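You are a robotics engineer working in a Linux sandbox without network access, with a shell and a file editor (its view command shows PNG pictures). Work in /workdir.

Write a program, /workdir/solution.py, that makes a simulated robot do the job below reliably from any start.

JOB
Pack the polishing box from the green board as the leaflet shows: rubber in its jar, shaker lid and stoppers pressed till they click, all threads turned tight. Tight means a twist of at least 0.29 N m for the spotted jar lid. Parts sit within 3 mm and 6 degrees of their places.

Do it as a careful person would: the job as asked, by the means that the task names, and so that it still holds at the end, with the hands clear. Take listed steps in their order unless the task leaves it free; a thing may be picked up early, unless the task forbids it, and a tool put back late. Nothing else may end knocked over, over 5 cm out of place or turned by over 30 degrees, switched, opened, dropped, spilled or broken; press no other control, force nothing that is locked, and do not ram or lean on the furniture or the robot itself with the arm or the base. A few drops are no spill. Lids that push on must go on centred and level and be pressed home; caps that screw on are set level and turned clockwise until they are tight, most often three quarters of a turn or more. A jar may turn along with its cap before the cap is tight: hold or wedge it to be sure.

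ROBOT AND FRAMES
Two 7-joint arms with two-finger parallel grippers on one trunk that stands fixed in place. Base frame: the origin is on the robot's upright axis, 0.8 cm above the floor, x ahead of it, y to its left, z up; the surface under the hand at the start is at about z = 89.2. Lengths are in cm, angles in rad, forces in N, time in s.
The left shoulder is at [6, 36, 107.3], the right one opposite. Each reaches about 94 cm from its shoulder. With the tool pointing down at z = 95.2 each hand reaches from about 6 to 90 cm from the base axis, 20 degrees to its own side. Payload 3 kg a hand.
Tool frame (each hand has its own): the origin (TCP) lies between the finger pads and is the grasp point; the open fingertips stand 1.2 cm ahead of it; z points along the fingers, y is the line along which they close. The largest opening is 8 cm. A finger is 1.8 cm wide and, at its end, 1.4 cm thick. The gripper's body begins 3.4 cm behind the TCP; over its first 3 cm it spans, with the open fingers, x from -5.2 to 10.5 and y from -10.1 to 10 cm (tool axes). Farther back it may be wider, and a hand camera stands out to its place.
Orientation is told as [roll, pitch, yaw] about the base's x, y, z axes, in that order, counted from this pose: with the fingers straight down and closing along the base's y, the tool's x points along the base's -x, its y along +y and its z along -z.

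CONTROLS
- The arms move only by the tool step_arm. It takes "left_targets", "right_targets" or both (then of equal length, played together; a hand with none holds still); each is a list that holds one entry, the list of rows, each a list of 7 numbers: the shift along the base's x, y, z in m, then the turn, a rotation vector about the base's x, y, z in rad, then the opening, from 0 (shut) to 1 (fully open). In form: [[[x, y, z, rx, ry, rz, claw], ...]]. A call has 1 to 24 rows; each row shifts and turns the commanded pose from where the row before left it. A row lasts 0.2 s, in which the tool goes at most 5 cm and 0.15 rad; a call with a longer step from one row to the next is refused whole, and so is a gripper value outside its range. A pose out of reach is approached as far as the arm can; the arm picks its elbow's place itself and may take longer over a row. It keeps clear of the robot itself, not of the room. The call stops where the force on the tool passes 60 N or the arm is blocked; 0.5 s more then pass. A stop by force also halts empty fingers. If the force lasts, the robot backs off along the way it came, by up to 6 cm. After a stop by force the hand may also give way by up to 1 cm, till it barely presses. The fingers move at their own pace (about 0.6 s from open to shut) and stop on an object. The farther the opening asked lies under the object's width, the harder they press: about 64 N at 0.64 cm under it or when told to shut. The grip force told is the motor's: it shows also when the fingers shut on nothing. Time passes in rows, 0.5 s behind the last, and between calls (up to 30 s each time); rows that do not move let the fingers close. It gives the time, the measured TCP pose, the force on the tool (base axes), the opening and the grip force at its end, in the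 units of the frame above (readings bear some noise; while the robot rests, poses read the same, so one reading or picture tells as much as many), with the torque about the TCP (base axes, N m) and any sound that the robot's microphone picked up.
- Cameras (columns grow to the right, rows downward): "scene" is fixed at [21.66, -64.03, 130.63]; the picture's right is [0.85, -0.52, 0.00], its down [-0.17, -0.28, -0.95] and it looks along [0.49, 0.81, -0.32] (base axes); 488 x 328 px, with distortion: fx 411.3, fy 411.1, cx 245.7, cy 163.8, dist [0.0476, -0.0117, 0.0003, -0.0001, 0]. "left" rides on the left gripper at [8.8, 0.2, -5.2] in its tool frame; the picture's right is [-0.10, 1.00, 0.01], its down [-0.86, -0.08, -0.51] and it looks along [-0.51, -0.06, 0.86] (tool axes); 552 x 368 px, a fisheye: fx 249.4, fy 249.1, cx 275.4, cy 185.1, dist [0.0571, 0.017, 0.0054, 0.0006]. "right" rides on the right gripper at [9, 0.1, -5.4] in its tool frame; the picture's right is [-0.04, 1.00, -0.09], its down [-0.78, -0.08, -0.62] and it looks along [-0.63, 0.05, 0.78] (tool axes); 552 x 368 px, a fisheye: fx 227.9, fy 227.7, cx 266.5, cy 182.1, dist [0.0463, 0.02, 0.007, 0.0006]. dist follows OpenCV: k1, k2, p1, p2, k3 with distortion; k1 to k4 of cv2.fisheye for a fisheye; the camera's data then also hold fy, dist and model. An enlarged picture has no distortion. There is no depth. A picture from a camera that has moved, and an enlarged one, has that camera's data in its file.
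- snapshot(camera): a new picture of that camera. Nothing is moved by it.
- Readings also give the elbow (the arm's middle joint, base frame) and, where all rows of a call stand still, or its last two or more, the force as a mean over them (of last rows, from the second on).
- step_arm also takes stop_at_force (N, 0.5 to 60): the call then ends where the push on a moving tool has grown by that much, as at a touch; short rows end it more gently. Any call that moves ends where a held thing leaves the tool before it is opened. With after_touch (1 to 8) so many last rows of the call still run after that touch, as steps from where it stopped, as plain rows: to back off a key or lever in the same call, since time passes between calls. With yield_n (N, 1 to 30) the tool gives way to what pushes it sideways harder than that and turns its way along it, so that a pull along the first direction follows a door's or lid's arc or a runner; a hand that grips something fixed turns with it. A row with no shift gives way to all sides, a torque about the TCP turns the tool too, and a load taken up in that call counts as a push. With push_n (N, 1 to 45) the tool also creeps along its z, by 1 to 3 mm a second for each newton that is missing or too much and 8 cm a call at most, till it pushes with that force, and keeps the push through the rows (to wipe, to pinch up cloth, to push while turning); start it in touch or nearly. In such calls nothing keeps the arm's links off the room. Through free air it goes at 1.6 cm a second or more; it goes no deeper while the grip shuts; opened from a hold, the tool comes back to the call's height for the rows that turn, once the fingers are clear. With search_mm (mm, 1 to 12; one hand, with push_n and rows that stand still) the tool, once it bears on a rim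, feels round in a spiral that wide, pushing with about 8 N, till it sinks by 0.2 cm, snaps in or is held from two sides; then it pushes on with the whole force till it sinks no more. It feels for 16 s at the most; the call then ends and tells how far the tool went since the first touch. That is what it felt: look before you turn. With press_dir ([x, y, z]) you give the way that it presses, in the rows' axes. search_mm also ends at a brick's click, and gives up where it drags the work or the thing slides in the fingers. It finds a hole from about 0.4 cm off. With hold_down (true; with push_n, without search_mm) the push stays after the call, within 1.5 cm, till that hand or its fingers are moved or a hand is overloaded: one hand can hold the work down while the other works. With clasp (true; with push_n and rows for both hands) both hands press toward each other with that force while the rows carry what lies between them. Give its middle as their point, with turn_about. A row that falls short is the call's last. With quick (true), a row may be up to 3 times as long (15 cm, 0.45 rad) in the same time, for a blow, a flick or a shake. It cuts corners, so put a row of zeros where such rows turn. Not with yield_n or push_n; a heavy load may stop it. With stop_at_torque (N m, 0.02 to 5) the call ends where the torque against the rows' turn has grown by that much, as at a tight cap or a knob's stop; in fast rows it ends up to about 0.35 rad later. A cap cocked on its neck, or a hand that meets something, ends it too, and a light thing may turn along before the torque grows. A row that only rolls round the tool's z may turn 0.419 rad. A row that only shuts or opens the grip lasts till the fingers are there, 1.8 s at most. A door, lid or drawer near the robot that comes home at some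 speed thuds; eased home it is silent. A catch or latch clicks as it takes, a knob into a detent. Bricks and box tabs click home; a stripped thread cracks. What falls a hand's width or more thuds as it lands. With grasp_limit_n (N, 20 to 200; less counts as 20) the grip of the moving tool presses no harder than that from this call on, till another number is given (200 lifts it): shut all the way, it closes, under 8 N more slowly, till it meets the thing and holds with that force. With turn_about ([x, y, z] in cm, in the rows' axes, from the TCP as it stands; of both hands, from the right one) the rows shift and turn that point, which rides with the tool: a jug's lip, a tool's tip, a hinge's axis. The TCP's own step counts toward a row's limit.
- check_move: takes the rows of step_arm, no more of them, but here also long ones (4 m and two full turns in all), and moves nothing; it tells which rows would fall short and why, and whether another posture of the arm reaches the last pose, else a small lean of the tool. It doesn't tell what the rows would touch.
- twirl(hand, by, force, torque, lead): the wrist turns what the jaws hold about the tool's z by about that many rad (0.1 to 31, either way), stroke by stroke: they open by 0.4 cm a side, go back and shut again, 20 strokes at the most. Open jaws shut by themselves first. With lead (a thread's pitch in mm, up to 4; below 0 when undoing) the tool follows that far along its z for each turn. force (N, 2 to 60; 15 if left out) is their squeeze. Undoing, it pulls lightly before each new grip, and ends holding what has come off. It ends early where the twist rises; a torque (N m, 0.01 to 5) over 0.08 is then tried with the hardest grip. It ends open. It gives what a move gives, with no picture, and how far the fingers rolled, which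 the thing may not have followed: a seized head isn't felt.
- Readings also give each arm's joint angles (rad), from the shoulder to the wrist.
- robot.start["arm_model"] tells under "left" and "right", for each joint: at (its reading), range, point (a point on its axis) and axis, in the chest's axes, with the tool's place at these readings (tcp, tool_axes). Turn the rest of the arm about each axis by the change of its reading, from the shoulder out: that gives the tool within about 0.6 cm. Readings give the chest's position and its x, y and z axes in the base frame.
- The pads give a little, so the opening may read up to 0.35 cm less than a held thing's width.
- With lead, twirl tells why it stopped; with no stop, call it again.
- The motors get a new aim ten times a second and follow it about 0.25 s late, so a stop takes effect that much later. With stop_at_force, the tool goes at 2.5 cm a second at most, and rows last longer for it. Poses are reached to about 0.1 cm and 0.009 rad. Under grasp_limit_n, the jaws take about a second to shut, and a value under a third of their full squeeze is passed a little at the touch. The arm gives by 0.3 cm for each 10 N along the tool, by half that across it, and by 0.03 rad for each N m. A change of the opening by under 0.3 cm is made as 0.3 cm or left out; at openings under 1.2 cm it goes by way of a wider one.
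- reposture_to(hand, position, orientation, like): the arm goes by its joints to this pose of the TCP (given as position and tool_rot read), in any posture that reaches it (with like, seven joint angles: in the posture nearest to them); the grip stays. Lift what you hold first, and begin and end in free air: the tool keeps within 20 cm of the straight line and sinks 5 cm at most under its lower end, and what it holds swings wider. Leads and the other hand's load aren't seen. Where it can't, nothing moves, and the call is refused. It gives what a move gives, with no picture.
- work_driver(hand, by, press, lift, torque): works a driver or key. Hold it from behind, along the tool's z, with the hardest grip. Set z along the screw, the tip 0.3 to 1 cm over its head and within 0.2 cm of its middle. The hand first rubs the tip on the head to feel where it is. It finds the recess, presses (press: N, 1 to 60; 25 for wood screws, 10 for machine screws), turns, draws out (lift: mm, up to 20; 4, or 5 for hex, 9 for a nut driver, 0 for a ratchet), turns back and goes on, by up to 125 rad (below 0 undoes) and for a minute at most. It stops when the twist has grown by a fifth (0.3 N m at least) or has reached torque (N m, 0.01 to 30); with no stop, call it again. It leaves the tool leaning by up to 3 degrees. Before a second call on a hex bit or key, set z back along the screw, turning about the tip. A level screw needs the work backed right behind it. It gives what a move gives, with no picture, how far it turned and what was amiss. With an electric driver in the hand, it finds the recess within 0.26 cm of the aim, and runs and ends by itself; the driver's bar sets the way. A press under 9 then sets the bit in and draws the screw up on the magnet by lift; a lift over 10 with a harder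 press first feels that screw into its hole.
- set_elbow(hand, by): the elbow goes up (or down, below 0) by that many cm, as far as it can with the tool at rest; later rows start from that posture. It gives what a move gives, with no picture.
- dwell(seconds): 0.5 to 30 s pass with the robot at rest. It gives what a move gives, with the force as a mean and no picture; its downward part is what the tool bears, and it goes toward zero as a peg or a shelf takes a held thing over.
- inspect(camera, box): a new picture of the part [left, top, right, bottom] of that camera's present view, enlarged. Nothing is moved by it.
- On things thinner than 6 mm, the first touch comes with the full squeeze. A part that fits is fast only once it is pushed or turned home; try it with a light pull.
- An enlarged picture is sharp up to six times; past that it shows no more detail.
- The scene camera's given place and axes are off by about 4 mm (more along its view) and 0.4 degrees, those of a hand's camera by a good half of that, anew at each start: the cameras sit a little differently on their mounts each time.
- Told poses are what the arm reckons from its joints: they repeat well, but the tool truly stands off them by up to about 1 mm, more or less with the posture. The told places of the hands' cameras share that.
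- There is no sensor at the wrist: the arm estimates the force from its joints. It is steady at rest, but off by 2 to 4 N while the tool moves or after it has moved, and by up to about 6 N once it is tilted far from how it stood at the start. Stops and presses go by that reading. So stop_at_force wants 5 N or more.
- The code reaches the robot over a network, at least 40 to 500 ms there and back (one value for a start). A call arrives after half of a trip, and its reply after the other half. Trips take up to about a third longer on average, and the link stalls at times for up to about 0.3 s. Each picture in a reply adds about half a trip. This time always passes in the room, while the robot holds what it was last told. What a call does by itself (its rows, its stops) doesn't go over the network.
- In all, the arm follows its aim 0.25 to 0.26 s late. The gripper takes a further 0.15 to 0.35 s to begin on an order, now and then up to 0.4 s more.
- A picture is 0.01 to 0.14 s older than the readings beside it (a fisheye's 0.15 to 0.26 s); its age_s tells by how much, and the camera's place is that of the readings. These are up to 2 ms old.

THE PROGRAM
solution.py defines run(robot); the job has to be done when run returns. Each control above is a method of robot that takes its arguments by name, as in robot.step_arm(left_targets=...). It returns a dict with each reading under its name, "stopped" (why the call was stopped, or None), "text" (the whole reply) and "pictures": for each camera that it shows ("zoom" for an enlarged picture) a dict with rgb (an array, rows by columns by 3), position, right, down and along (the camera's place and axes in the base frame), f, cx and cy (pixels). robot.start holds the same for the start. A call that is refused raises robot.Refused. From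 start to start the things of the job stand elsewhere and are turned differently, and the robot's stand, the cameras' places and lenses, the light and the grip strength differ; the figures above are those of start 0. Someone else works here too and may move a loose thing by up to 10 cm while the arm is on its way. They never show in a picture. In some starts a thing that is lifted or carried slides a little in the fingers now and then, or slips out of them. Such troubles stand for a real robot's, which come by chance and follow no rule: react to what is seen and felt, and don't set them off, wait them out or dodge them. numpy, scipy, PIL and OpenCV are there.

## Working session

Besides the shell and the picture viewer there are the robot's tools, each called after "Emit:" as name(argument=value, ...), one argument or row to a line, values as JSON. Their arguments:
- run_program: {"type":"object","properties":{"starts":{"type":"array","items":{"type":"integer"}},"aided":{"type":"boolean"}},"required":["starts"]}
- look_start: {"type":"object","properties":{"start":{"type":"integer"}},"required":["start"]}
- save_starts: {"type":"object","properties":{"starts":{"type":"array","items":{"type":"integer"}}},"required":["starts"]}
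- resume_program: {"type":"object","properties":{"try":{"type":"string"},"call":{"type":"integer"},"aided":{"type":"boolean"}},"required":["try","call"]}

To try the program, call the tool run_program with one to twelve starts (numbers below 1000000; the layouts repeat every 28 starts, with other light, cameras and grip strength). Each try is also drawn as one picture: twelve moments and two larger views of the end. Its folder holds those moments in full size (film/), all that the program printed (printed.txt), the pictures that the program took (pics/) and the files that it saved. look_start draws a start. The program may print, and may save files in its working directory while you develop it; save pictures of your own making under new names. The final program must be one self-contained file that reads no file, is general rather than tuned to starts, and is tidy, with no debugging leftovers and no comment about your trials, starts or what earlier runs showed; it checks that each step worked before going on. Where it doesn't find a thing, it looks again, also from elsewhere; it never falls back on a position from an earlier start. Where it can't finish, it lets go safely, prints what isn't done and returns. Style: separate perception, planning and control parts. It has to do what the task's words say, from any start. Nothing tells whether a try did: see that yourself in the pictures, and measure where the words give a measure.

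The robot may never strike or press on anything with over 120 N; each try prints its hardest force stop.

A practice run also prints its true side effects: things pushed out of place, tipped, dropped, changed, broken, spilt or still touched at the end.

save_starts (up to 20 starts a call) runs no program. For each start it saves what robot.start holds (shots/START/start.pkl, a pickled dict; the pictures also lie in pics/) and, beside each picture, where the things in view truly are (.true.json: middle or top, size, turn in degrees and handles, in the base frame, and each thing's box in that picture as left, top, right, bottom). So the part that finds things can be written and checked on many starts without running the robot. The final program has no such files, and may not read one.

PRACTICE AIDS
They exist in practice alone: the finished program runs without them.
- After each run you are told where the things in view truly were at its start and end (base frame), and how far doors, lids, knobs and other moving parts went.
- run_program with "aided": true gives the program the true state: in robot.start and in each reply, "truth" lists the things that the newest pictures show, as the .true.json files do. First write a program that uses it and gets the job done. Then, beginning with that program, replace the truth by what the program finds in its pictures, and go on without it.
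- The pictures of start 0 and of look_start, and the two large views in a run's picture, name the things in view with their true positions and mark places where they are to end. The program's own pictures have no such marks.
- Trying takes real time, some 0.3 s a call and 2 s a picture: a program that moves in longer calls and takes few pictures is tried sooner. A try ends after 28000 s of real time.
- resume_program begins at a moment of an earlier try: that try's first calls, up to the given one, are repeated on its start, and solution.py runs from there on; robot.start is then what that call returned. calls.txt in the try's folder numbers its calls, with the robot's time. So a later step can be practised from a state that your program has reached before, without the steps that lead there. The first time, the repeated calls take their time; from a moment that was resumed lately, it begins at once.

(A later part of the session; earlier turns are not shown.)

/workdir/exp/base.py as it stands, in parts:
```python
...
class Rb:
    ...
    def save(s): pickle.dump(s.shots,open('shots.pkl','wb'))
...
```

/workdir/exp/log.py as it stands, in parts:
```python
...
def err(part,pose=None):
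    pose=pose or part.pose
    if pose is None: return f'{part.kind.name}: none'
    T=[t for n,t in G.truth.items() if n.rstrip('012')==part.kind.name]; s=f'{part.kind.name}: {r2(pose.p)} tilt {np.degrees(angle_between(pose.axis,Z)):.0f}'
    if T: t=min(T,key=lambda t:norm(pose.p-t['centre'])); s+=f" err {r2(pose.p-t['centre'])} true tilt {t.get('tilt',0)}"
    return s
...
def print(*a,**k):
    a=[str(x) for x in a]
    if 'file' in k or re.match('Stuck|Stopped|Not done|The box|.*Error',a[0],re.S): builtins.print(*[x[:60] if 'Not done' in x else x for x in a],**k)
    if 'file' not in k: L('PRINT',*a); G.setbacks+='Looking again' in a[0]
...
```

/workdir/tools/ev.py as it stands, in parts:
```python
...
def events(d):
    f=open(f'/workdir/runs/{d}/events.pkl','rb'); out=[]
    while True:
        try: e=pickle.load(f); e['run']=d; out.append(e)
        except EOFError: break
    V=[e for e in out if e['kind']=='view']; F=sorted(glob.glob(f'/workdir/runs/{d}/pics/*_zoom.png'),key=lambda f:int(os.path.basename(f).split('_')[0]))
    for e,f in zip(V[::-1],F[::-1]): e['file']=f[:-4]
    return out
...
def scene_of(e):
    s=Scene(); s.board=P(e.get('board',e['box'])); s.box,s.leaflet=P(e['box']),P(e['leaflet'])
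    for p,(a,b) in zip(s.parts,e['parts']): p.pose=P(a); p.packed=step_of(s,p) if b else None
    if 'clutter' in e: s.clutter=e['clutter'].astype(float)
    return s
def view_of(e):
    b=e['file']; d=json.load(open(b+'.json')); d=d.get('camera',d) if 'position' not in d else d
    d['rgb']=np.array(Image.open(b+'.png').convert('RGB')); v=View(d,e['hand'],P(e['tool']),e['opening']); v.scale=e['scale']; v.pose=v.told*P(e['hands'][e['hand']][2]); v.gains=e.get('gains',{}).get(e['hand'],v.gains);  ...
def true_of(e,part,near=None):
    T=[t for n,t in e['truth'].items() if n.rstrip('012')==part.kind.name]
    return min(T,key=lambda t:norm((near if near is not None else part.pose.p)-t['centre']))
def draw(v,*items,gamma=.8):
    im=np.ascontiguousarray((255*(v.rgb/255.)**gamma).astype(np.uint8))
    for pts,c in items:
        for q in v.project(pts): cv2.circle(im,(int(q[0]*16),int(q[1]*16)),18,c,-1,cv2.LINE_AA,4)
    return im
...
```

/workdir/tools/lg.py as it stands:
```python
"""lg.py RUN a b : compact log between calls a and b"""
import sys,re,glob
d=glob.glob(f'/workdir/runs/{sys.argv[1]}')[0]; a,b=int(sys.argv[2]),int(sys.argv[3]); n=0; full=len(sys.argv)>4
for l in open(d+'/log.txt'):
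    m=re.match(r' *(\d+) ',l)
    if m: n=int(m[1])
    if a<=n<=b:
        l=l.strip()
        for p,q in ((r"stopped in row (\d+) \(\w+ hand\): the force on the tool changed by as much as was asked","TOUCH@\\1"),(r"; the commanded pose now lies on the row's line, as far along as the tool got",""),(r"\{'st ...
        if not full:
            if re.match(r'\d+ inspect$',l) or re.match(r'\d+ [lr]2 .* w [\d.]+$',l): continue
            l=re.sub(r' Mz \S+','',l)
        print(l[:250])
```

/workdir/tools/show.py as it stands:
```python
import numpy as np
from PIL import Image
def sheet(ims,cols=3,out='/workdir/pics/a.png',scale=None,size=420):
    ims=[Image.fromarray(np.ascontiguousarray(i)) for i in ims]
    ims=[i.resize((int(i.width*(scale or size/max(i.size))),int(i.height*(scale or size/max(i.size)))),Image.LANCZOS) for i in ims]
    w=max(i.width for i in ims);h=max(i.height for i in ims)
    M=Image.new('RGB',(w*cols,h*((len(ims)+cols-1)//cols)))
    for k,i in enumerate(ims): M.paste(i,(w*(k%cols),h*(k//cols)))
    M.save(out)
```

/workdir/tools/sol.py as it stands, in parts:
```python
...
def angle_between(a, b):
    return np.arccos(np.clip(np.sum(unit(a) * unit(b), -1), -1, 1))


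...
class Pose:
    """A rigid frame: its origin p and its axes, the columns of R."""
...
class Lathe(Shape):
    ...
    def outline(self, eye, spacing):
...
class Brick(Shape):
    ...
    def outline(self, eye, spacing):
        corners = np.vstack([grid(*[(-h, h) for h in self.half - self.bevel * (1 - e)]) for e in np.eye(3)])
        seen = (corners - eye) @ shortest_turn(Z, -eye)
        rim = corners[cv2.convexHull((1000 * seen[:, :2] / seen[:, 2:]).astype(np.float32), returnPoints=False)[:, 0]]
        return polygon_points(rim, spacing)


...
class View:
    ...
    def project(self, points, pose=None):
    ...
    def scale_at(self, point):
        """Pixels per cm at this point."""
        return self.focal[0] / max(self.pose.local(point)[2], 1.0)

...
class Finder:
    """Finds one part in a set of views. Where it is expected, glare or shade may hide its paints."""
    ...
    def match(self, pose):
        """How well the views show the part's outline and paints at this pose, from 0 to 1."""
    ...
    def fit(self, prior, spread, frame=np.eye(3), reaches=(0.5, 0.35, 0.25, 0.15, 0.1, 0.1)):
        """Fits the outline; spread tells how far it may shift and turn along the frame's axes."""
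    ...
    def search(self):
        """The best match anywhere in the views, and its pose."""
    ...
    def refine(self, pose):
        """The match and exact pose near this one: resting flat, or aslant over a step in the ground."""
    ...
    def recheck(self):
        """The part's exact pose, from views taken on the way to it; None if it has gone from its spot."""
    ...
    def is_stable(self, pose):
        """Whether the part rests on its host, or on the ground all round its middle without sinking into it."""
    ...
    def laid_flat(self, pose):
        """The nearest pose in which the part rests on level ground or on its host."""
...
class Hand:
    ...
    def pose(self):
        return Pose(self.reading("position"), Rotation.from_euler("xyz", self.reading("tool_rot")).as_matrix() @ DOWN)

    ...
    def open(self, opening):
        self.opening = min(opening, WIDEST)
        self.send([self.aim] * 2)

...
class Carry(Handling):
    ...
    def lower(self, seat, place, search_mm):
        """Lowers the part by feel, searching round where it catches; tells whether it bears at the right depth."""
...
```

```bash
cd /workdir && cat src/30_view.py src/35_box.py src/45_clutter.py; cat exp/expo.py; cat tools/ev.py
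```

```text
# ======================================================================================
# Perception
# ======================================================================================

CHANNELS = np.array([[0.4, 0.4, 0.2], [1.2, -1.2, 0], [0, 1.2, -1.2]], np.float32)


class View:
    """A picture with its camera, and the pose and opening of the hand that carries it."""

    def __init__(self, picture, hand=None, tool=None, opening=0.0, distance=42.0):
        self.rgb = np.ascontiguousarray(picture["rgb"])
        self.told = Pose(picture["position"], np.c_[picture["right"], picture["down"], picture["along"]])
        self.pose, self.gains = self.told, np.ones(3)
        self.focal = np.array([picture["f"], picture.get("fy", picture["f"])])
        self.centre = np.array([picture["cx"], picture["cy"]])
        self.size = np.array(self.rgb.shape[1::-1])
        self.model, self.dist = picture.get("model"), picture.get("dist")
        self.hand, self.tool, self.opening, self.scale = hand, tool, opening, picture["f"] / distance
        self.smooth = cv2.GaussianBlur(self.rgb.astype(np.float32), (0, 0), 0.7) @ CHANNELS.T
        self.maps = {}

    def project(self, points, pose=None):
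        q = (pose or self.pose).local(points)
        if self.model == "fisheye":
            r = np.maximum(norm(q[..., :2]), 1e-9)
            angle = np.minimum(np.arctan2(r, q[..., 2]), 1.5)
            scale = angle * np.polyval([*self.dist[::-1], 1], angle ** 2) / r
        else:
            scale = 1 / np.maximum(q[..., 2], 0.1)
            if self.model:
                r2 = np.minimum((norm(q[..., :2]) * scale) ** 2, 2)
                scale = scale * (1 + self.dist[0] * r2 + self.dist[1] * r2 ** 2)
        return q[..., :2] * scale[..., None] * self.focal + self.centre

    def cast(self, pixels, heights):
        """The points at these heights that the pixels of an enlarged picture show."""
        rays = np.c_[(pixels - self.centre) / self.focal, np.ones(len(pixels))] @ self.pose.R.T
        return self.pose.p + rays * ((heights - self.pose.p[2]) / rays[:, 2])[:, None]

    def scale_at(self, point):
        """Pixels per cm at this point."""
        return self.focal[0] / max(self.pose.local(point)[2], 1.0)

    def frames(self, points):
        pixels = self.project(points)
        return ((pixels > 3) & (pixels < self.size - 4)).all(-1)

    def stencil(self, points, width):
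        """A mask of the pixels within about width cm of the points."""
        mask = np.zeros(self.rgb.shape[:2], np.uint8)
        columns, rows = np.round(self.project(points[self.frames(points)])).astype(int).T
        mask[rows, columns] = 1
        return cv2.dilate(mask, disc(width * self.scale + 0.5))

    def shows(self, points):
        """Which points lie inside the picture and are not behind the camera's own hand."""
        seen = self.frames(points)
        if self.tool is not None:
            low, high = np.array(finger_boxes(self.opening) + [PALM]).transpose(1, 0, 2)
            seen &= ~crosses_box(self.tool.local(points)[..., None, :], self.tool.local(self.pose.p),
                                 low - 0.12, high + 0.12).any(-1)
        return seen

    def snap(self, points, tangents, reach):
        """Looks across each edge point for the nearest clear edge within reach pixels.

        Gives the pixels found, the edges' normals in the picture and weights from 0 to 1.
        """
        pixels = self.project(points)
        along = unit(self.project(points + 0.01 * tangents) - pixels)
        across = along[:, ::-1] * [1, -1]
        offsets = np.arange(-np.ceil(reach) - 2, np.ceil(reach) + 2.1, 0.5)
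        spots = (pixels[:, None, None] + offsets[:, None, None] * across[:, None, None]
                 + np.arange(-3, 3.1, 1.5)[:, None] * along[:, None, None])
        profile = sample(self.smooth, spots).mean(2)
        contrast = norm(profile[:, 4:] - profile[:, :-4]) / (profile[..., 0].mean(1)[:, None] + 12)
        left, middle, right, offsets = contrast[:, :-2], contrast[:, 1:-1], contrast[:, 2:], offsets[3:-3]
        clear = middle ** 2 / (middle ** 2 + 0.07 ** 2) * ((middle >= left) & (middle > right))
        best = (clear * middle ** 0.2 * np.exp(-(offsets / reach) ** 2)).argmax(1)
        left, middle, right, clear = (a[np.arange(len(best)), best] for a in (left, middle, right, clear))
        fine = np.clip(0.25 * (left - right) / np.minimum(left - 2 * middle + right, -1e-6), -0.25, 0.25)
        return pixels + (offsets[best] + fine)[:, None] * across, across, clear


def sample(image, pixels):
    """The image's values at these pixels, interpolated."""
    count = pixels.size // 2
    padded = np.zeros((count // 256 + 1, 256, 2), np.float32)
    padded.reshape(-1, 2)[:count] = pixels.reshape(-1, 2)
    values = cv2.remap(image, padded, None, cv2.INTER_LINEAR, borderMode=cv2.BORDER_REPLICATE)
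    return values.reshape(-1, *image.shape[2:])[:count].reshape(*pixels.shape[:-1], *image.shape[2:])


def edge_map(view, slack):
    """For eight directions, how clear an edge runs within slack pixels of each pixel."""
    slack = int(np.clip(round(slack), 1, 16))
    if ("edges", slack) not in view.maps:
        image = cv2.GaussianBlur(view.smooth, (0, 0), 0.5 + 0.1 * slack)
        light = cv2.blur(image[..., 0], (9, 9)) + 12
        dx, dy = (cv2.Sobel(image, -1, *order, scale=0.25 + 0.012 * slack) for order in ((1, 0), (0, 1)))
        xx, yy, xy = (np.sum(a * b, -1) / light ** 2 for a, b in ((dx, dx), (dy, dy), (dx, dy)))
        layers = []
        for angle in np.arange(8) * np.pi / 4:
            aligned = np.maximum((xx - yy) * np.float32(np.cos(angle)) + 2 * xy * np.float32(np.sin(angle)), 0)
            layer = aligned ** 3 / ((xx + yy) ** 2 + 1e-12) / (xx + yy + 0.07 ** 2)
            widened = cv2.dilate((255 * layer).astype(np.uint8), disc(slack - 1))
            layers.append(cv2.GaussianBlur(widened, (0, 0), 0.5 * slack))
        view.maps["edges", slack] = np.stack(layers)
    return view.maps["edges", slack]


def edge_votes(view, points, tangents, shifts, slack):
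    """How well the edges show in the view for each shift of them, allowing slack cm."""
    layers = edge_map(view, slack * view.scale_at(points.mean(0)))
    along = view.project(points + 0.01 * tangents) - view.project(points)
    layer = np.round(heading_of(along) * 8 / np.pi + 4).astype(int) % 8
    pixels = np.round(view.project(points + shifts[:, None])).astype(int)
    inside = ((pixels >= 0) & (pixels < view.size)).all(-1)
    pixels = pixels * inside[..., None]
    return np.where(inside, layers[layer, pixels[..., 1], pixels[..., 0]], 70).mean(1) / 255


def edge_equations(view, points, tangents, reach):
    """For each edge point: how the picture's edge moves with the point, the misfit in pixels,
    and a weight that fades for faint and for distant edges."""
    found, across, clear = view.snap(points, tangents, reach)
    pixels = view.project(points)
    slopes = np.stack([np.sum((view.project(points + 0.01 * e) - pixels) * across, -1) / 0.01 for e in np.eye(3)], -1)
    misfit = np.sum((found - pixels) * across, -1)
    return slopes, misfit, clear / (1 + (2 * misfit / reach) ** 2) ** 2


def pocket_edges(names, spacing):
    return joined(POCKETS[name].edge(DECK, spacing) for name in names)


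def find_baize(views, height):
    """The rough pose of the green board in wide pictures, or None."""
    cells = grid(np.arange(10, 130), np.arange(-90, 90), [height])
    votes = []
    for view in views:
        red, green, blue = np.log(cv2.GaussianBlur(view.rgb, (0, 0), 1).astype(np.float32) + 8).transpose(2, 0, 1)
        greenness = np.clip((green - 0.6 * red - 0.4 * blue - 0.08) / 0.08, 0, 1) * (green > red) * (green > blue)
        votes.append(sample(greenness, view.project(cells)) * view.shows(cells))
    votes = np.sqrt(np.mean(votes, 0)).reshape(120, 180).astype(np.float32)
    best, found = 0.25, None
    for yaw in np.radians(np.arange(-180, 0, 2)):
        local = abs(grid(np.arange(-36, 37), np.arange(-36, 37), [0]) @ turn(yaw * Z))[:, :2]
        baize = (local < np.array(BAIZE_SIZE) / 2).all(1)
        free = baize & (local > np.array(BOX_SIZE[:2]) / 2).any(1)
        border = ~baize & (local < np.array(BAIZE_SIZE) / 2 + 4).all(1)
        match = cv2.filter2D(votes, -1, (free / free.sum() - border / free.sum()).reshape(73, 73))
        if match.max() > best:
            best, found = match.max(), Pose(cells[match.argmax()], turn(yaw * Z))
    return found


def board_edges(spacing):
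    return joined([area.edge(area.height, spacing) for area in RACKS]
                  + [hole.edge(hole.rim, spacing) for hole in RACK_HOLES]
                  + [area.edge(0, 3 * spacing) for area in (BOARD, BAIZE)])


def search_drawing(guess, points, tangents, view, shifts, yaws):
    """Of these shifts and turns of a set of edges, the pose at which the view shows them best."""
    poses = [guess.turned(turn(yaw * Z)) for yaw in np.radians(yaws)]
    votes = np.array([edge_votes(view, pose.apply(points), tangents @ pose.R.T, shifts, 0.3) for pose in poses])
    which, shift = np.unravel_index(votes.argmax(), votes.shape)
    return poses[which].shifted(shifts[shift])


def find_box(view, guess):
    """The empty box's pose from its pockets in one picture, searched near the guess, or None."""
    sight = guess.apply(DECK * Z) - view.pose.p
    places = grid(steps(-5, 5, 0.4), steps(-5, 5, 0.4), [0])
    shifts = np.vstack([places + rise * sight / sight[2] for rise in (-2, -0.7, 0.7, 2)])
    box = search_drawing(guess, *pocket_edges(POCKETS, 1.2), view, shifts, np.r_[-12:13:2, 168:193:2])
    box, match = fit_drawing(box, *pocket_edges(POCKETS, 0.3), [view], (10, 10, 8, 6, 4, 3, 2), 5.0)
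    return box if match > 0.5 else None


def fit_drawing(pose, points, tangents, views, reaches, rise, hidden=None):
    """Fits place and heading of a level set of edges, whose height may be off by about rise.

    Gives the pose and the share of the edges that were found.
    """
    start, match = pose, 0.0
    stiffness = np.array([0.01, 0.01, (3 / rise) ** 2, 1.0])
    seen = [view.shows(pose.apply(points)) for view in views]
    if hidden:
        seen = [shown & ~hidden(pose.apply(points), view.pose.p) for view, shown in zip(views, seen)]
    if np.sum(seen) < 25:
        return pose, match
    for reach in reaches:
        rows, misfits, weights = [], [], []
        for view, shown in zip(views, seen):
            placed = pose.apply(points[shown])
            slopes, misfit, weight = edge_equations(view, placed, tangents[shown] @ pose.R.T, reach)
            rows.append(np.c_[slopes, np.cross(placed - pose.p, slopes)[:, 2]])
            misfits.append(misfit)
            weights.append(weight)
        rows, misfits, weights = np.vstack(rows), np.concatenate(misfits), np.concatenate(weights)
        change = np.linalg.solve(rows.T * weights @ rows + np.diag(stiffness),
                                 rows.T @ (weights * misfits) + stiffness * np.r_[start.p - pose.p, 0])
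        pose, match = pose.turned(turn(change[3] * Z)).shifted(change[:3]), weights.mean()
    return pose, match


def box_edges(scene, spacing):
    """The box's rim and those of its empty pockets."""
    empty = set(POCKETS) - {step.kind.name for step in scene.done}
    return joined([WALLS.edge(WALLS.height, 2.5 * spacing), INSET.edge(INSET.rim, 2.5 * spacing)]
                  + [POCKETS[name].edge(DECK, spacing) for name in sorted(empty)])


def fit_frame(scene, guess, edges, view):
    """The pose of box or board, with these edges, within a few mm of the guess; and the match."""
    return fit_drawing(guess, *edges, [view], 1.2 + np.geomspace(0.4, 0.06, 6) * view.scale, 0.005, scene.hides)


def track_frame(scene, last, edges, view):
    """The pose of box or board, which may have been pushed some way since it was last seen; or None."""
    seen = ~scene.hides(last.apply(edges[0]), view.pose.p)
    shifts = grid(steps(-4, 4, 0.25), steps(-4, 4, 0.25), [0])
    guess = search_drawing(last, *(values[seen][::3] for values in edges), view, shifts, np.arange(-8, 9))
    pose, match = max((fit_frame(scene, start, edges, view) for start in (last, guess)), key=lambda fit: fit[1])
    return pose if match > 0.45 else None


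def find_leaflet(views, guess):
    """The pose of the leaflet, searched near the guess, or None."""
    points, tangents = polygon_points(LEAFLET.corners, 0.5)
    shifts = grid(steps(-8, 8, 0.4), steps(-4, 4, 0.4), [0]) @ guess.R.T
    poses = [guess.turned(turn(yaw * Z)) for yaw in np.radians(np.arange(-10, 11, 2))]
    votes = np.zeros((len(poses), len(shifts)))
    for (k, pose), view in itertools.product(enumerate(poses), views):
        rim = points[view.shows(pose.apply(points))][::3]
        sides = (pose.apply(rim + step * unit(rim)) + shifts[:, None] for step in (-0.5, 0.5))
        inner, outer = (sample(view.smooth[..., 0], view.project(side)) for side in sides)
        votes[k] += np.log((inner + 10) / (outer + 10)).clip(0, 0.8).sum(1)
    which, shift = np.unravel_index(votes.argmax(), votes.shape)
    pose, match = fit_drawing(poses[which].shifted(shifts[shift]), points, tangents, views, (6, 4, 3, 3), 0.1)
    return pose if match > 0.25 else None


def white_balance(views, leaflet):
    """The gains for a camera's colours that give the leaflet's paper the tint at which the paints are told."""
    sheet = leaflet.apply(grid(steps(-1, 1, 0.02), steps(-1, 1, 0.03))[:, [0, 1, 1]] * LEAFLET.half)
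    colours = np.vstack([sample(view.rgb, view.project(sheet[view.shows(sheet)])) for view in views])
    if len(colours) < 200:
        return np.ones(3)
    paper = np.median(colours[colours.min(1) >= np.percentile(colours.min(1), 60)], 0) + 1
    return (PAPER * paper.mean() / paper).clip(0.8, 1.25)


def calibrate(views, box):
    """Finds how a hand's camera truly sits, from its views of the box, whose height is known.

    Gives the camera's offset from its told pose, and the box's pose.
    """
    points, tangents = pocket_edges(POCKETS, 0.25)
    sightings = []
    for view in views:
        pose, match = fit_drawing(box, points, tangents, [view], (22, 22, 16, 12, 8, 6, 4, 3, 2), 5.0)
        if match > 0.5:
            seen = view.shows(pose.apply(points))
            sightings.append((view, points[seen], *view.snap(pose.apply(points[seen]), tangents[seen] @ pose.R.T, 2)))

    def unpack(x):
        return Pose(x[:3], turn(x[3:6])), box.turned(turn(x[8] * Z)).shifted([x[6], x[7], 0])

    def misfits(x):
        offset, pose = unpack(x)
        pixels = [clear * np.sum((view.project(pose.apply(local), view.told * offset) - found) * across, -1)
                  for view, local, found, across, clear in sightings]
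        return np.concatenate(pixels + [x / spread])

    spread = np.array([0.3, 0.3, 0.3, 0.006, 0.006, 0.006, 2, 2, 0.1])
    return unpack(optimize.least_squares(misfits, np.zeros(9), x_scale=spread, loss="soft_l1").x)



def find_clutter(scene, views):
    """Points on things that are not of the kit, from views of one area out of several directions."""
    known = np.vstack([pose.apply(shape.skin) for shape, pose in scene.solids()])
    clouds = [raised_points(scene, view, [other for other in views if other is not view], known) for view in views]
    points = np.vstack(clouds)
    foreign = KDTree(known[::3]).query(points, distance_upper_bound=1.5)[0] > 1.2
    points = points[foreign & (points[:, 2] > scene.ground(points) + 0.8)]
    support = np.sort([KDTree(cloud).query_ball_point(points, 0.7, return_length=True) for cloud in clouds], 0)
    points = points[support[-2] >= 8]
    return points[KDTree(points).query_ball_point(points, 2.0, return_length=True) >= 110]


def raised_points(scene, view, others, known):
    """Points above the ground at which the other views show the same pattern as this one."""
    def local_mean(image):
        return cv2.blur(image, (7, 7))

    def pattern(source, warp):
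        light = np.log(cv2.blur(source.smooth[..., 0], (3, 3)) + 15)
        image = cv2.warpPerspective(light, warp @ np.diag([2.0, 2.0, 1.0]), view.size // 2,
                                    flags=cv2.INTER_LINEAR | cv2.WARP_INVERSE_MAP)
        variance = np.maximum(local_mean(image ** 2) - local_mean(image) ** 2, 0)
        return image, local_mean(image), np.sqrt(variance + 0.03 ** 2)

    image, mean, spread = pattern(view, np.eye(3))
    heights = scene.box.p[2] + steps(TABLE, 16, 0.3)
    corners = grid([-1, 1], [-1, 1]) * 60 + view.size / 2
    agreement = np.ones((len(heights), *image.shape), np.float32)
    for (k, height), other in itertools.product(enumerate(heights), others):
        warp = cv2.getPerspectiveTransform(np.float32(corners), np.float32(other.project(view.cast(corners, height))))
        twin, twin_mean, twin_spread = pattern(other, warp)
        agreement[k] = np.minimum(agreement[k], (local_mean(image * twin) - mean * twin_mean) / (spread * twin_spread))
    explained = view.stencil(known, 0.7) | cv2.dilate(fixed_edges(view, scene), disc(0.5 * view.scale))
    rows, columns = np.nonzero(agreement.max(0) > np.maximum(agreement[:7].max(0) + 0.1, 0.72))
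    free = explained[2 * rows, 2 * columns] == 0
    return view.cast(2 * np.c_[columns, rows], heights[agreement.argmax(0)[rows, columns]])[free]
from ev import *
seen=set(); rows=[]
for d in runs('029','036','037','038','040','041','043','045','046','048'):
    if d[4:] in seen: continue
    E=events(d); A=[e for e in E if e['kind']=='advance']
    V=[e for e in E if e['kind']=='view' and e['stack']==['survey'] and 'file' in e]
    if not A or len(V)<14: continue
    seen.add(d[4:]); s=scene_of(A[0])
    g=grid(steps(-27,27,.5),steps(-11,11,.5),[0]); g=s.board.apply(g[abs(g[:,0])>15])
    dk=grid(steps(-11,11,.5),steps(-7,7,.5),[DECK]); dk=s.box.apply(dk[~np.any([p.covers(dk[:,:2]) for p in POCKETS.values()],0)])
    sh=s.leaflet.apply(grid(steps(-1, 1, 0.02), steps(-1, 1, 0.03))[:, [0, 1, 1]] * LEAFLET.half)
    for h in HANDS:
        vs=[view_of(e) for e in V if e['hand']==h]
        col=lambda p:np.vstack([sample(v.rgb,v.project(p[v.shows(p)])) for v in vs])
        c=col(sh); rows.append((d,h,np.median(col(g),0),np.median(col(dk),0),np.median(c[c.min(1)>=np.percentile(c.min(1),60)],0)))
pickle.dump(rows,open('exp/expo.pkl','wb'))
rows.sort(key=lambda r:r[2].mean()); print(len(rows))
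for k in (2,3,4): print(np.percentile([r[k].mean() for r in rows],[0,2,10,25,50,75,90,98,100]))
for r in rows[:6]+rows[-14:]: print(*r)
import sys,pickle,glob,json,os
sys.path.insert(0,'/workdir/tools')
from sol import *
from show import sheet
from PIL import Image
cv2.setNumThreads(1); np.set_printoptions(precision=2,suppress=True,linewidth=200)
P=lambda x:x and Pose(*x)
ALLSTEPS=STEPS
def step_of(s,p): return min((x for x in STEPS if x.kind is p.kind),key=lambda x:norm((s.box*x.place).p-p.pose.p))
def events(d):
    f=open(f'/workdir/runs/{d}/events.pkl','rb'); out=[]
    while True:
        try: e=pickle.load(f); e['run']=d; out.append(e)
        except EOFError: break
    V=[e for e in out if e['kind']=='view']; F=sorted(glob.glob(f'/workdir/runs/{d}/pics/*_zoom.png'),key=lambda f:int(os.path.basename(f).split('_')[0]))
    for e,f in zip(V[::-1],F[::-1]): e['file']=f[:-4]
    return out
def runs(*pats): return [os.path.basename(d) for p in pats for d in sorted(glob.glob(f'/workdir/runs/{p}*')) if os.path.exists(d+'/events.pkl')]
def scene_of(e):
    s=Scene(); s.board=P(e.get('board',e['box'])); s.box,s.leaflet=P(e['box']),P(e['leaflet'])
    for p,(a,b) in zip(s.parts,e['parts']): p.pose=P(a); p.packed=step_of(s,p) if b else None
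    if 'clutter' in e: s.clutter=e['clutter'].astype(float)
    return s
def view_of(e):
    b=e['file']; d=json.load(open(b+'.json')); d=d.get('camera',d) if 'position' not in d else d
    d['rgb']=np.array(Image.open(b+'.png').convert('RGB')); v=View(d,e['hand'],P(e['tool']),e['opening']); v.scale=e['scale']; v.pose=v.told*P(e['hands'][e['hand']][2]); v.gains=e.get('gains',{}).get(e['hand'],v.gains); return v
def true_of(e,part,near=None):
    T=[t for n,t in e['truth'].items() if n.rstrip('012')==part.kind.name]
    return min(T,key=lambda t:norm((near if near is not None else part.pose.p)-t['centre']))
def draw(v,*items,gamma=.8):
    im=np.ascontiguousarray((255*(v.rgb/255.)**gamma).astype(np.uint8))
    for pts,c in items:
        for q in v.project(pts): cv2.circle(im,(int(q[0]*16),int(q[1]*16)),18,c,-1,cv2.LINE_AA,4)
    return im
def arms_of(d):
    st=pickle.load(open(f'/workdir/runs/{d}/start.pkl','rb')); return {h:ArmModel(st['arm_model'][h],np.array(st['chest position'])) for h in HANDS}
```

```bash
cd /workdir && cat > exp/stp.py <<'E'
import re,glob,numpy as np
rows=[]
for d in sorted(glob.glob('/workdir/runs/0[234]*')):
    n=int(d.split('/')[-1][:3])
    if n<27 or n==42: continue
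    try: T=open(d+'/log.txt').read()
    except: continue
    for blk in T.split('> advance')[1:]:
        m=re.search(r'> run stopper:.* tilt (\d+) err.* (left|right) leans (\[.*?\]) w (\S+) at (\[.*?\]).*SEAT',blk)
        if not m: continue
        tk=re.search(r'< take .* tilt (\d+) err (\[.*?\]) true tilt (\S+)',blk)
        rg=re.findall(r'< regard .* tilt (\d+) err (\[.*?\]) true tilt (\S+) match (\S+)',blk)
        lo=re.findall(r'< lower (\w+) left (\S+)',blk)
        en=re.search(r'< run stopper.* err (\[.*?\]) true tilt (\S+)',blk)
        w=re.search(r'w (\S+) \{.grasp_limit_n.: (\d+)',blk)
        if not lo or not rg: continue
        rows.append(dict(run=d.split('/')[-1],t0=int(m[1]),leans=m[3],at=m[5],w=float(w[1]),F=int(w[2]),tk=tk and tk[3],tt=float(rg[-1][2]),te=rg[-1][0],err=rg[-1][1],match=rg[-1][3],lo=lo,srch=blk.count('search_mm'),end=en and (en[1],en[2])))
print(len(rows))
for F in (45,22):
    R=[r for r in rows if r['F']==F]
    for name,RR in (('upright',[r for r in R if r['t0']<20]),('other',[r for r in R if r['t0']>=20])):
        print(F,name,len(RR),'tilt pct',np.percentile([r['tt'] for r in RR],[50,75,90,97,100]),'search',np.mean([r['srch']>0 for r in RR]).round(2),'left',np.percentile([float(r['lo'][-1][1]) for r in RR],[0,50,90,97,100]))
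for r in rows:
    if r['tt']>5 or float(r['lo'][-1][1])>.25 or r['srch'] or (r['end'] and float(r['end'][1])>4): print(*r.values())
E
./py exp/stp.py
```

```text
326
45 upright 188 tilt pct [0. 1. 1. 1. 4.] search 0.09 left [-0.31   -0.09   -0.04    0.0234  0.24  ]
45 other 87 tilt pct [ 2.   2.   2.  28.1 91. ] search 0.16 left [-0.24   -0.06    0.088   0.2684  0.42  ]
22 upright 33 tilt pct [ 0.   1.   1.   1.4 11. ] search 0.06 left [-0.22   -0.08   -0.03    0.0472  0.46  ]
22 other 18 tilt pct [2.   2.   2.   2.49 3.  ] search 0.06 left [-0.19   -0.065   0.178   0.2249  0.23  ]
028_start26 60 [15, -45] [-0.25, 0.0, 1.45] 1.92 45 60 1.0 0 [-0.13, -0.19, 0.14] 1.10 [('True', '0.03')] 1 ('[0.02, 0.0, 0.13]', '0')
028_start44 0 [0, 0] [0.0, 0.0, 1.55] 1.93 45 0 0.0 0 [0.02, -0.01, -0.06] 1.00 [('True', '-0.10')] 1 ('[0.08, 0.04, 0.11]', '0')
028_start44 90 [45, -45] [-0.65, 0.0, 0.75] 1.96 45 92 2.0 0 [0.03, -0.05, -0.04] 0.82 [('True', '0.05')] 1 ('[-0.02, 0.02, 0.11]', '0')
029_start84 0 [0, 0] [0.0, 0.0, 1.3] 1.95 45 0 1.0 0 [0.15, 0.01, -0.08] 1.00 [('True', '-0.15')] 1 ('[0.02, 0.06, 0.02]', '0')
029_start89 0 [7, 8] [0.05, 0.0, 1.3] 1.9 45 0 0.0 0 [0.29, 0.0, -0.09] 0.99 [('True', '-0.31')] 1 ('[0.14, -0.08, 0.24]', '0')
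029_start90 0 [-8, -8] [-0.05, 0.0, 1.3] 1.91 45 0 0.0 0 [0.17, 0.02, -0.09] 1.03 [('True', '-0.24')] 1 ('[0.06, -0.1, 0.11]', '0')
029_start91 60 [15, -45] [-0.25, 0.0, 1.45] 1.94 45 60 1.0 0 [0.0, -0.15, -0.03] 1.02 [('True', '-0.11')] 1 ('[-0.13, 0.14, 0.09]', '0')
029_start91 60 [15, -45] [-0.25, 0.0, 1.45] 1.94 45 60 1.0 0 [0.05, -0.14, -0.03] 1.04 [('True', '-0.13')] 1 ('[-0.14, -0.06, 0.09]', '0')
029_start95 0 [0, 0] [0.0, 0.0, 1.3] 1.94 45 0 0.0 0 [0.07, -0.14, -0.04] 0.88 [('True', '-0.16')] 1 ('[-0.04, -0.08, 0.06]', '0')
036_start100 0 [0, 0] [0.0, 0.0, 1.55] 1.92 45 0 0.0 0 [-0.01, 0.07, 0.08] 0.97 [('True', '-0.03')] 1 ('[0.03, 0.02, 0.12]', '0')
036_start102 90 [23, -68] [-0.72, 0.0, 1.33] 1.9 45 92 2.0 0 [0.0, -0.04, -0.03] 0.81 [('True', '-0.24')] 1 ('[-0.04, 0.05, 0.24]', '0')
036_start103 0 [0, 0] [0.0, 0.0, 1.3] 1.91 45 0 1.0 0 [0.0, -0.02, 0.02] 0.73 [('True', '-0.06')] 1 ('[-0.02, -0.07, 0.12]', '0')
036_start105 0 [-7, -8] [-0.05, 0.0, 1.3] 1.92 45 0 1.0 0 [0.15, -0.08, -0.01] 0.93 [('True', '-0.17')] 1 ('[-0.07, 0.07, 0.08]', '0')
036_start88 90 [23, -68] [-0.72, 0.0, 1.33] 1.91 45 92 91.0 90 [0.01, -0.06, -0.12] 1.18 [('False', '0.83'), ('False', '0.81'), ('False', '0.82'), ('False', '0.81'), ('True', '-0.18')] 4 None
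036_start88 90 [45, -45] [-0.65, 0.0, 0.75] 1.96 45 92 2.0 0 [0.0, 0.13, 0.03] 1.12 [('False', '0.79'), ('True', '0.02')] 1 ('[-0.03, -0.06, 0.11]', '0')
036_start96 60 [12, 68] [0.72, 0.0, 1.33] 2.05 45 0 60.0 1 [0.19, -0.35, -0.51] 0.86 [('True', '0.17')] 0 ('[0.14, -0.28, -0.62]', '73')
037_start111 90 [-23, 68] [0.72, 0.0, 1.33] 1.9 45 92 2.0 0 [-0.07, -0.02, 0.11] 0.87 [('True', '-0.12')] 1 ('[-0.16, -0.14, 0.18]', '0')
037_start113 90 [30, -60] [-0.7, 0.0, 1.37] 1.93 45 92 1.0 0 [-0.1, 0.0, 0.04] 1.01 [('False', '0.81'), ('False', '0.80'), ('False', '0.83'), ('True', '-0.14')] 4 ('[0.09, 0.04, 0.18]', '0')
037_start85 0 [0, 0] [0.0, 0.0, 1.3] 1.92 45 1 1.0 0 [0.0, 0.03, 0.02] 0.66 [('True', '-0.20')] 1 ('[0.0, 0.05, 0.16]', '0')
037_start96 0 [0, 0] [0.0, 0.0, 1.3] 1.92 45 0 0.0 0 [-0.09, -0.12, 0.22] 0.87 [('True', '0.14')] 1 ('[0.06, -0.02, 0.01]', '0')
038_start116 90 [-23, 68] [0.72, 0.0, 1.33] 1.91 45 92 2.0 0 [-0.01, 0.05, 0.07] 0.96 [('True', '-0.03')] 1 ('[0.04, 0.1, 0.11]', '0')
038_start116 90 [37, -53] [-0.68, 0.0, 0.71] 1.94 45 92 1.0 0 [-0.08, 0.15, 0.08] 0.00 [('True', '0.36')] 0 ('[-0.12, -0.05, 0.11]', '0')
038_start117 0 [0, 0] [0.0, 0.0, 1.55] 1.94 45 0 0.0 0 [0.02, -0.02, -0.01] 0.65 [('True', '-0.08')] 1 ('[0.0, 0.08, 0.11]', '0')
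038_start121 90 [45, -45] [-0.65, 0.0, 0.75] 1.94 45 92 2.0 0 [-0.07, -0.08, -0.11] 0.82 [('True', '0.26')] 0 ('[-0.06, 0.02, 0.06]', '0')
038_start126 90 [38, -53] [-0.68, 0.0, 1.16] 1.92 45 92 0.0 0 [0.08, -0.13, 0.03] 0.81 [('True', '0.05')] 1 ('[0.0, 0.07, 0.12]', '0')
040_start132 0 [8, 8] [0.05, 0.0, 1.55] 1.89 45 0 0.0 0 [-0.06, 0.01, -0.12] 0.89 [('True', '-0.17')] 1 ('[0.04, 0.02, 0.07]', '0')
040_start135 0 [0, 0] [0.0, 0.0, 1.3] 1.91 45 0 0.0 0 [-0.02, 0.0, -0.01] 0.66 [('True', '-0.11')] 1 ('[0.03, 0.03, 0.09]', '0')
041_start140 0 [0, 0] [0.4, 0.0, 1.3] 1.91 45 0 0.0 0 [0.08, -0.08, 0.01] 0.77 [('True', '-0.09')] 1 ('[0.04, -0.1, 0.08]', '0')
041_start140 90 [-22, 68] [0.72, 0.0, 1.33] 1.91 45 92 5.0 0 [-0.05, -0.01, 0.13] 1.11 [('True', '0.04')] 1 ('[-0.09, -0.14, 0.08]', '0')
041_start144 90 [38, -52] [-0.68, 0.0, 0.71] 1.94 45 92 2.0 0 [0.02, 0.01, 0.02] 0.52 [('True', '0.28')] 0 ('[-0.05, 0.04, 0.13]', '0')
041_start149 0 [-7, -8] [-0.05, 0.0, 1.3] 1.92 45 1 1.0 0 [0.13, -0.12, -0.12] 1.00 [('True', '-0.30')] 1 ('[-0.23, 0.04, 0.21]', '0')
043_start156 90 [45, -45] [-0.65, 0.0, -0.1] 1.98 45 92 91.0 90 [0.03, -0.13, -0.23] 1.09 [('False', '0.91'), ('False', '0.90'), ('False', '0.94'), ('False', '0.93'), ('True', '-0.20')] 4 None
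043_start156 90 [45, -45] [-0.65, 0.0, 0.75] 1.94 45 92 2.0 0 [-0.07, 0.07, -0.02] 0.72 [('True', '0.08')] 1 ('[0.02, -0.17, 0.08]', '0')
045_start144 90 [38, -52] [-0.68, 0.0, 0.71] 1.94 45 92 2.0 0 [0.03, -0.07, 0.14] 0.01 [('True', '0.42')] 0 ('[-0.08, 0.02, 0.13]', '0')
045_start156 0 [0, 0] [0.0, 0.0, 1.55] 1.94 45 0 0.0 0 [0.14, 0.13, -0.11] 1.16 [('True', '-0.17')] 1 ('[-0.01, 0.0, 0.08]', '0')
045_start165 0 [22, 23] [0.13, 0.0, 1.52] 1.91 45 0 1.0 0 [-0.03, 0.01, 0.02] 0.74 [('True', '-0.05')] 1 ('[0.03, 0.11, 0.15]', '0')
048_start156 90 [23, -68] [-0.72, 0.0, 1.33] 1.94 22 92 1.0 0 [-0.03, 0.12, 0.15] 1.11 [('True', '-0.02')] 1 ('[-0.03, -0.06, 0.08]', '0')
048_start169 0 [0, 0] [0.0, 0.0, 1.3] 1.95 22 0 0.0 0 [-0.03, -0.13, -0.04] 0.72 [('True', '-0.14')] 1 ('[-0.19, 0.01, 0.01]', '0')
048_start177 0 [-7, -7] [-0.05, 0.0, 1.3] 2.05 22 8 11.0 0 [0.17, 0.03, -0.09] 0.72 [('True', '0.46')] 1 ('[-6.73, 8.54, 11.53]', '92')
```

```bash
cd /workdir && cat > exp/srch.py <<'E'
import re,glob,numpy as np,collections
rows=collections.defaultdict(list); W=collections.defaultdict(list)
for d in sorted(glob.glob('/workdir/runs/0[234]*')):
    n=int(d.split('/')[-1][:3])
    if n<27: continue
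    try: T=open(d+'/log.txt').read()
    except: continue
    for blk in T.split('> advance')[1:]:
        m=re.search(r'> run ([a-z ]+):.* w (\S+) at .*SEAT',blk)
        if not m: continue
        w=re.search(r'w (\S+) \{.grasp_limit_n.: (\d+)',blk)
        if w: W[m[1],m[2],w[2]].append(float(w[1]))
        for lo in re.finditer(r'> lower(.*?)< lower (\w+) left (\S+)',blk,re.S):
            if 'search_mm' in lo[1]: rows[m[1]].append((float(lo[3]),lo[2][0]))
for k,v in rows.items(): print(k,' '.join(f'{a}{b}' for a,b in sorted(v)))
for k,v in W.items():
    if k[0]=='stopper': print(k,len(v),np.percentile(v,[0,10,50,90,97,100]),sorted(v)[-6:])
E
./py exp/srch.py; ./py tools/lg.py 048_start177 441 454 full | cut -c1-200
```

```text
shaker lid -0.17T -0.16T -0.16T -0.12T -0.1T -0.09T -0.08T -0.08T -0.06T -0.06T -0.05T -0.05T -0.05T -0.05T -0.04T -0.04T -0.03T -0.03T 0.01T 0.01T 0.02T 0.03T 0.04T 0.06T
spotted jar lid -0.08T -0.06T -0.05T -0.05T -0.03T -0.03T -0.01T 0.01T 0.01T 0.01T 0.01T 0.02T 0.03T 0.05T 0.8F
stopper -0.31T -0.3T -0.24T -0.24T -0.2T -0.17T -0.17T -0.17T -0.16T -0.15T -0.14T -0.14T -0.13T -0.12T -0.11T -0.11T -0.1T -0.09T -0.08T -0.06T -0.05T -0.03T -0.03T -0.02T 0.03T 0.04T 0.05T 0.05T 0.08T 0.14T 0.46T 0.79F 0.8F 0.81F 0.81F 0.81F 0.82F 0.83F 0.83F 0.9F 0.91F 0.93F 0.94F
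shellac stick -0.78T -0.2T -0.17T -0.12T -0.11T -0.09T -0.07T -0.06T -0.06T -0.06T -0.05T -0.05T -0.05T -0.04T -0.04T -0.04T -0.02T -0.01T 0.01T 0.07T 0.07T 0.09T 0.12T 0.81F 1.43F 2.05F 2.35F 2.78F 2.87F 2.89F 2.91F 2.92F 2.99F 3.02F 3.03F 3.05F
oil bottle -0.07T 3.17F
jar -0.06T 0.01T
shaker -0.22T 0.07T 0.18T
brush -0.28T
cork block -0.42T 0.03T 0.03T 0.05T 0.06T
spirit bottle 0.05T 0.2T
('stopper', '2.1', '45') 279 [1.85  1.898 1.92  1.94  1.95  2.05 ] [1.96, 1.96, 1.96, 1.96, 1.98, 2.05]
('stopper', '2.1', '22') 52 [1.91  1.94  1.955 1.98  1.98  2.05 ] [1.98, 1.98, 1.98, 1.98, 1.98, 2.05]
441 r16 [37.84,-51.95,122.25] [0.01,0,0] F [1,0,-2] Mz 0.1 w 4.04
> run stopper: [32.57,-39.54,93.31] tilt 0 err [-0.13,-0.04,0.01] tt 0 left leans [-7,-7] w 2.1 at [-0.05,0,1.3] cost 1.5 to [65.07,-15.76,103.53] SEAT
443 l24 [34.74,-4.42,107.81] [-0.03,-0.07,-0.64] F [0,2,0] Mz -0.01 w 3.8
444 l17 [32.46,-39.17,107.75] [0,-0.13,-1.05] F [0,0,1] Mz -0.08 w 3.8   SW31 ez121 q[1,0.9,0.6,0.8,-0.5,1.4,0.3]
445 set_elbow [32.44,-39.16,107.73] SW31 ez121 q[1,0.9,0.6,0.8,-0.5,1.4,0.3]
446 inspect
447 l8 [32.65,-39.63,96.68] [0,-0.13,-1.05] F [-1,0,2] Mz 0.05 w 3.8   SW28 ez120 q[0.9,1,0.5,1,-0.5,1.2,0.4]
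448 set_elbow [32.84,-39.62,96.72] SW14 ez120 q[1.1,0.9,0.3,1,-0.3,1.1,0.3]
449 inspect
450 l2 [32.4,-39.78,96.51] [-0.07,-0.15,-1.04] F [0,2,0] Mz 0.1 w 3.8
451 l2 [32.52,-39.69,96.57] [-0.06,-0.16,-1.03] F [0,2,0] Mz 0.03 w 3.8
452 l12 [32.55,-39.69,94.34] [-0.06,-0.16,-1.03] F [0,1,2] Mz 0.01 w 3.8 sf
453 l3 [32.52,-39.69,94.34] [-0.05,-0.16,-1.04] F [0,1,2] Mz 0.02 w 2.05 {grasp_limit_n: 22}  stopper2@[32.5,-39.7,93.3] y-94 t8
< take stopper: [32.55,-39.8,93.05] tilt 4 err [0.05,-0.1,-0.25] tt 8
454 l6 [32.54,-39.65,97.26] [-0.05,-0.16,-1.04] F [-1,1,1] Mz -0.12 w 2.05   stopper2@[32.5,-39.7,96.2] y-94 t8
```

```bash
cd /workdir && cat > exp/r177.py <<'E'
from ev import *
E=events('048_start177'); V=[e for e in E if e['kind']=='view' and 445<=e['n']<=449]
e=V[-1]; s=scene_of(e); part=s.parts[e['part']]; views=[view_of(x) for x in V]; T=true_of(e,part)
print(part.pose.p,T['centre'],[x['n'] for x in V])
f=Finder(s,part,views,True); pose=part.pose
loose = (1, 1, 0.6, 0.3, 0.3, 0.3)
sl=f.fit(pose, loose, reaches=(0.6, 0.5, 0.4, 0.3, 0.2, 0.15, 0.1))
fl=[f.fit(f.laid_flat(st), (1, 1, 0.03, 0.002, 0.002, 0.3)) for st in (pose, sl)]
for p in [pose,sl]+fl+[f.refine(pose)[1],f.recheck(),Pose(T['centre'])]: print(p.p-T['centre'],np.degrees(angle_between(p.axis,Z)).round(1),f.match(p).round(2),f.is_stable(p))
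ims=[]
for v in views:
    im=draw(v,(f.outline(v,f.recheck())[0],(255,0,0)),(f.outline(v,fl[0])[0],(0,255,0))); c=v.project(pose.p).astype(int); r=int(3*v.scale_at(pose.p))
    ims.append(cv2.resize(im[max(c[1]-r,0):c[1]+r,max(c[0]-r,0):c[0]+r],(450,450)))
Image.fromarray(np.hstack(ims)).save('pics/a.png')
E
./py exp/r177.py
```

```text
[ 32.57 -39.54  93.31] [32.7, -39.5, 93.3] [446, 449]
[-0.13 -0.04  0.01] 0.0 0.51 True
[-0.15 -0.3  -0.25] 3.7 0.7 True
[-0.26 -0.03 -0.  ] 0.0 0.61 True
[-0.26 -0.06 -0.01] 0.0 0.62 True
[-0.15 -0.3  -0.25] 3.7 0.7 True
[-0.15 -0.3  -0.25] 3.7 0.7 True
[0. 0. 0.] 0.0 0.6 True
```

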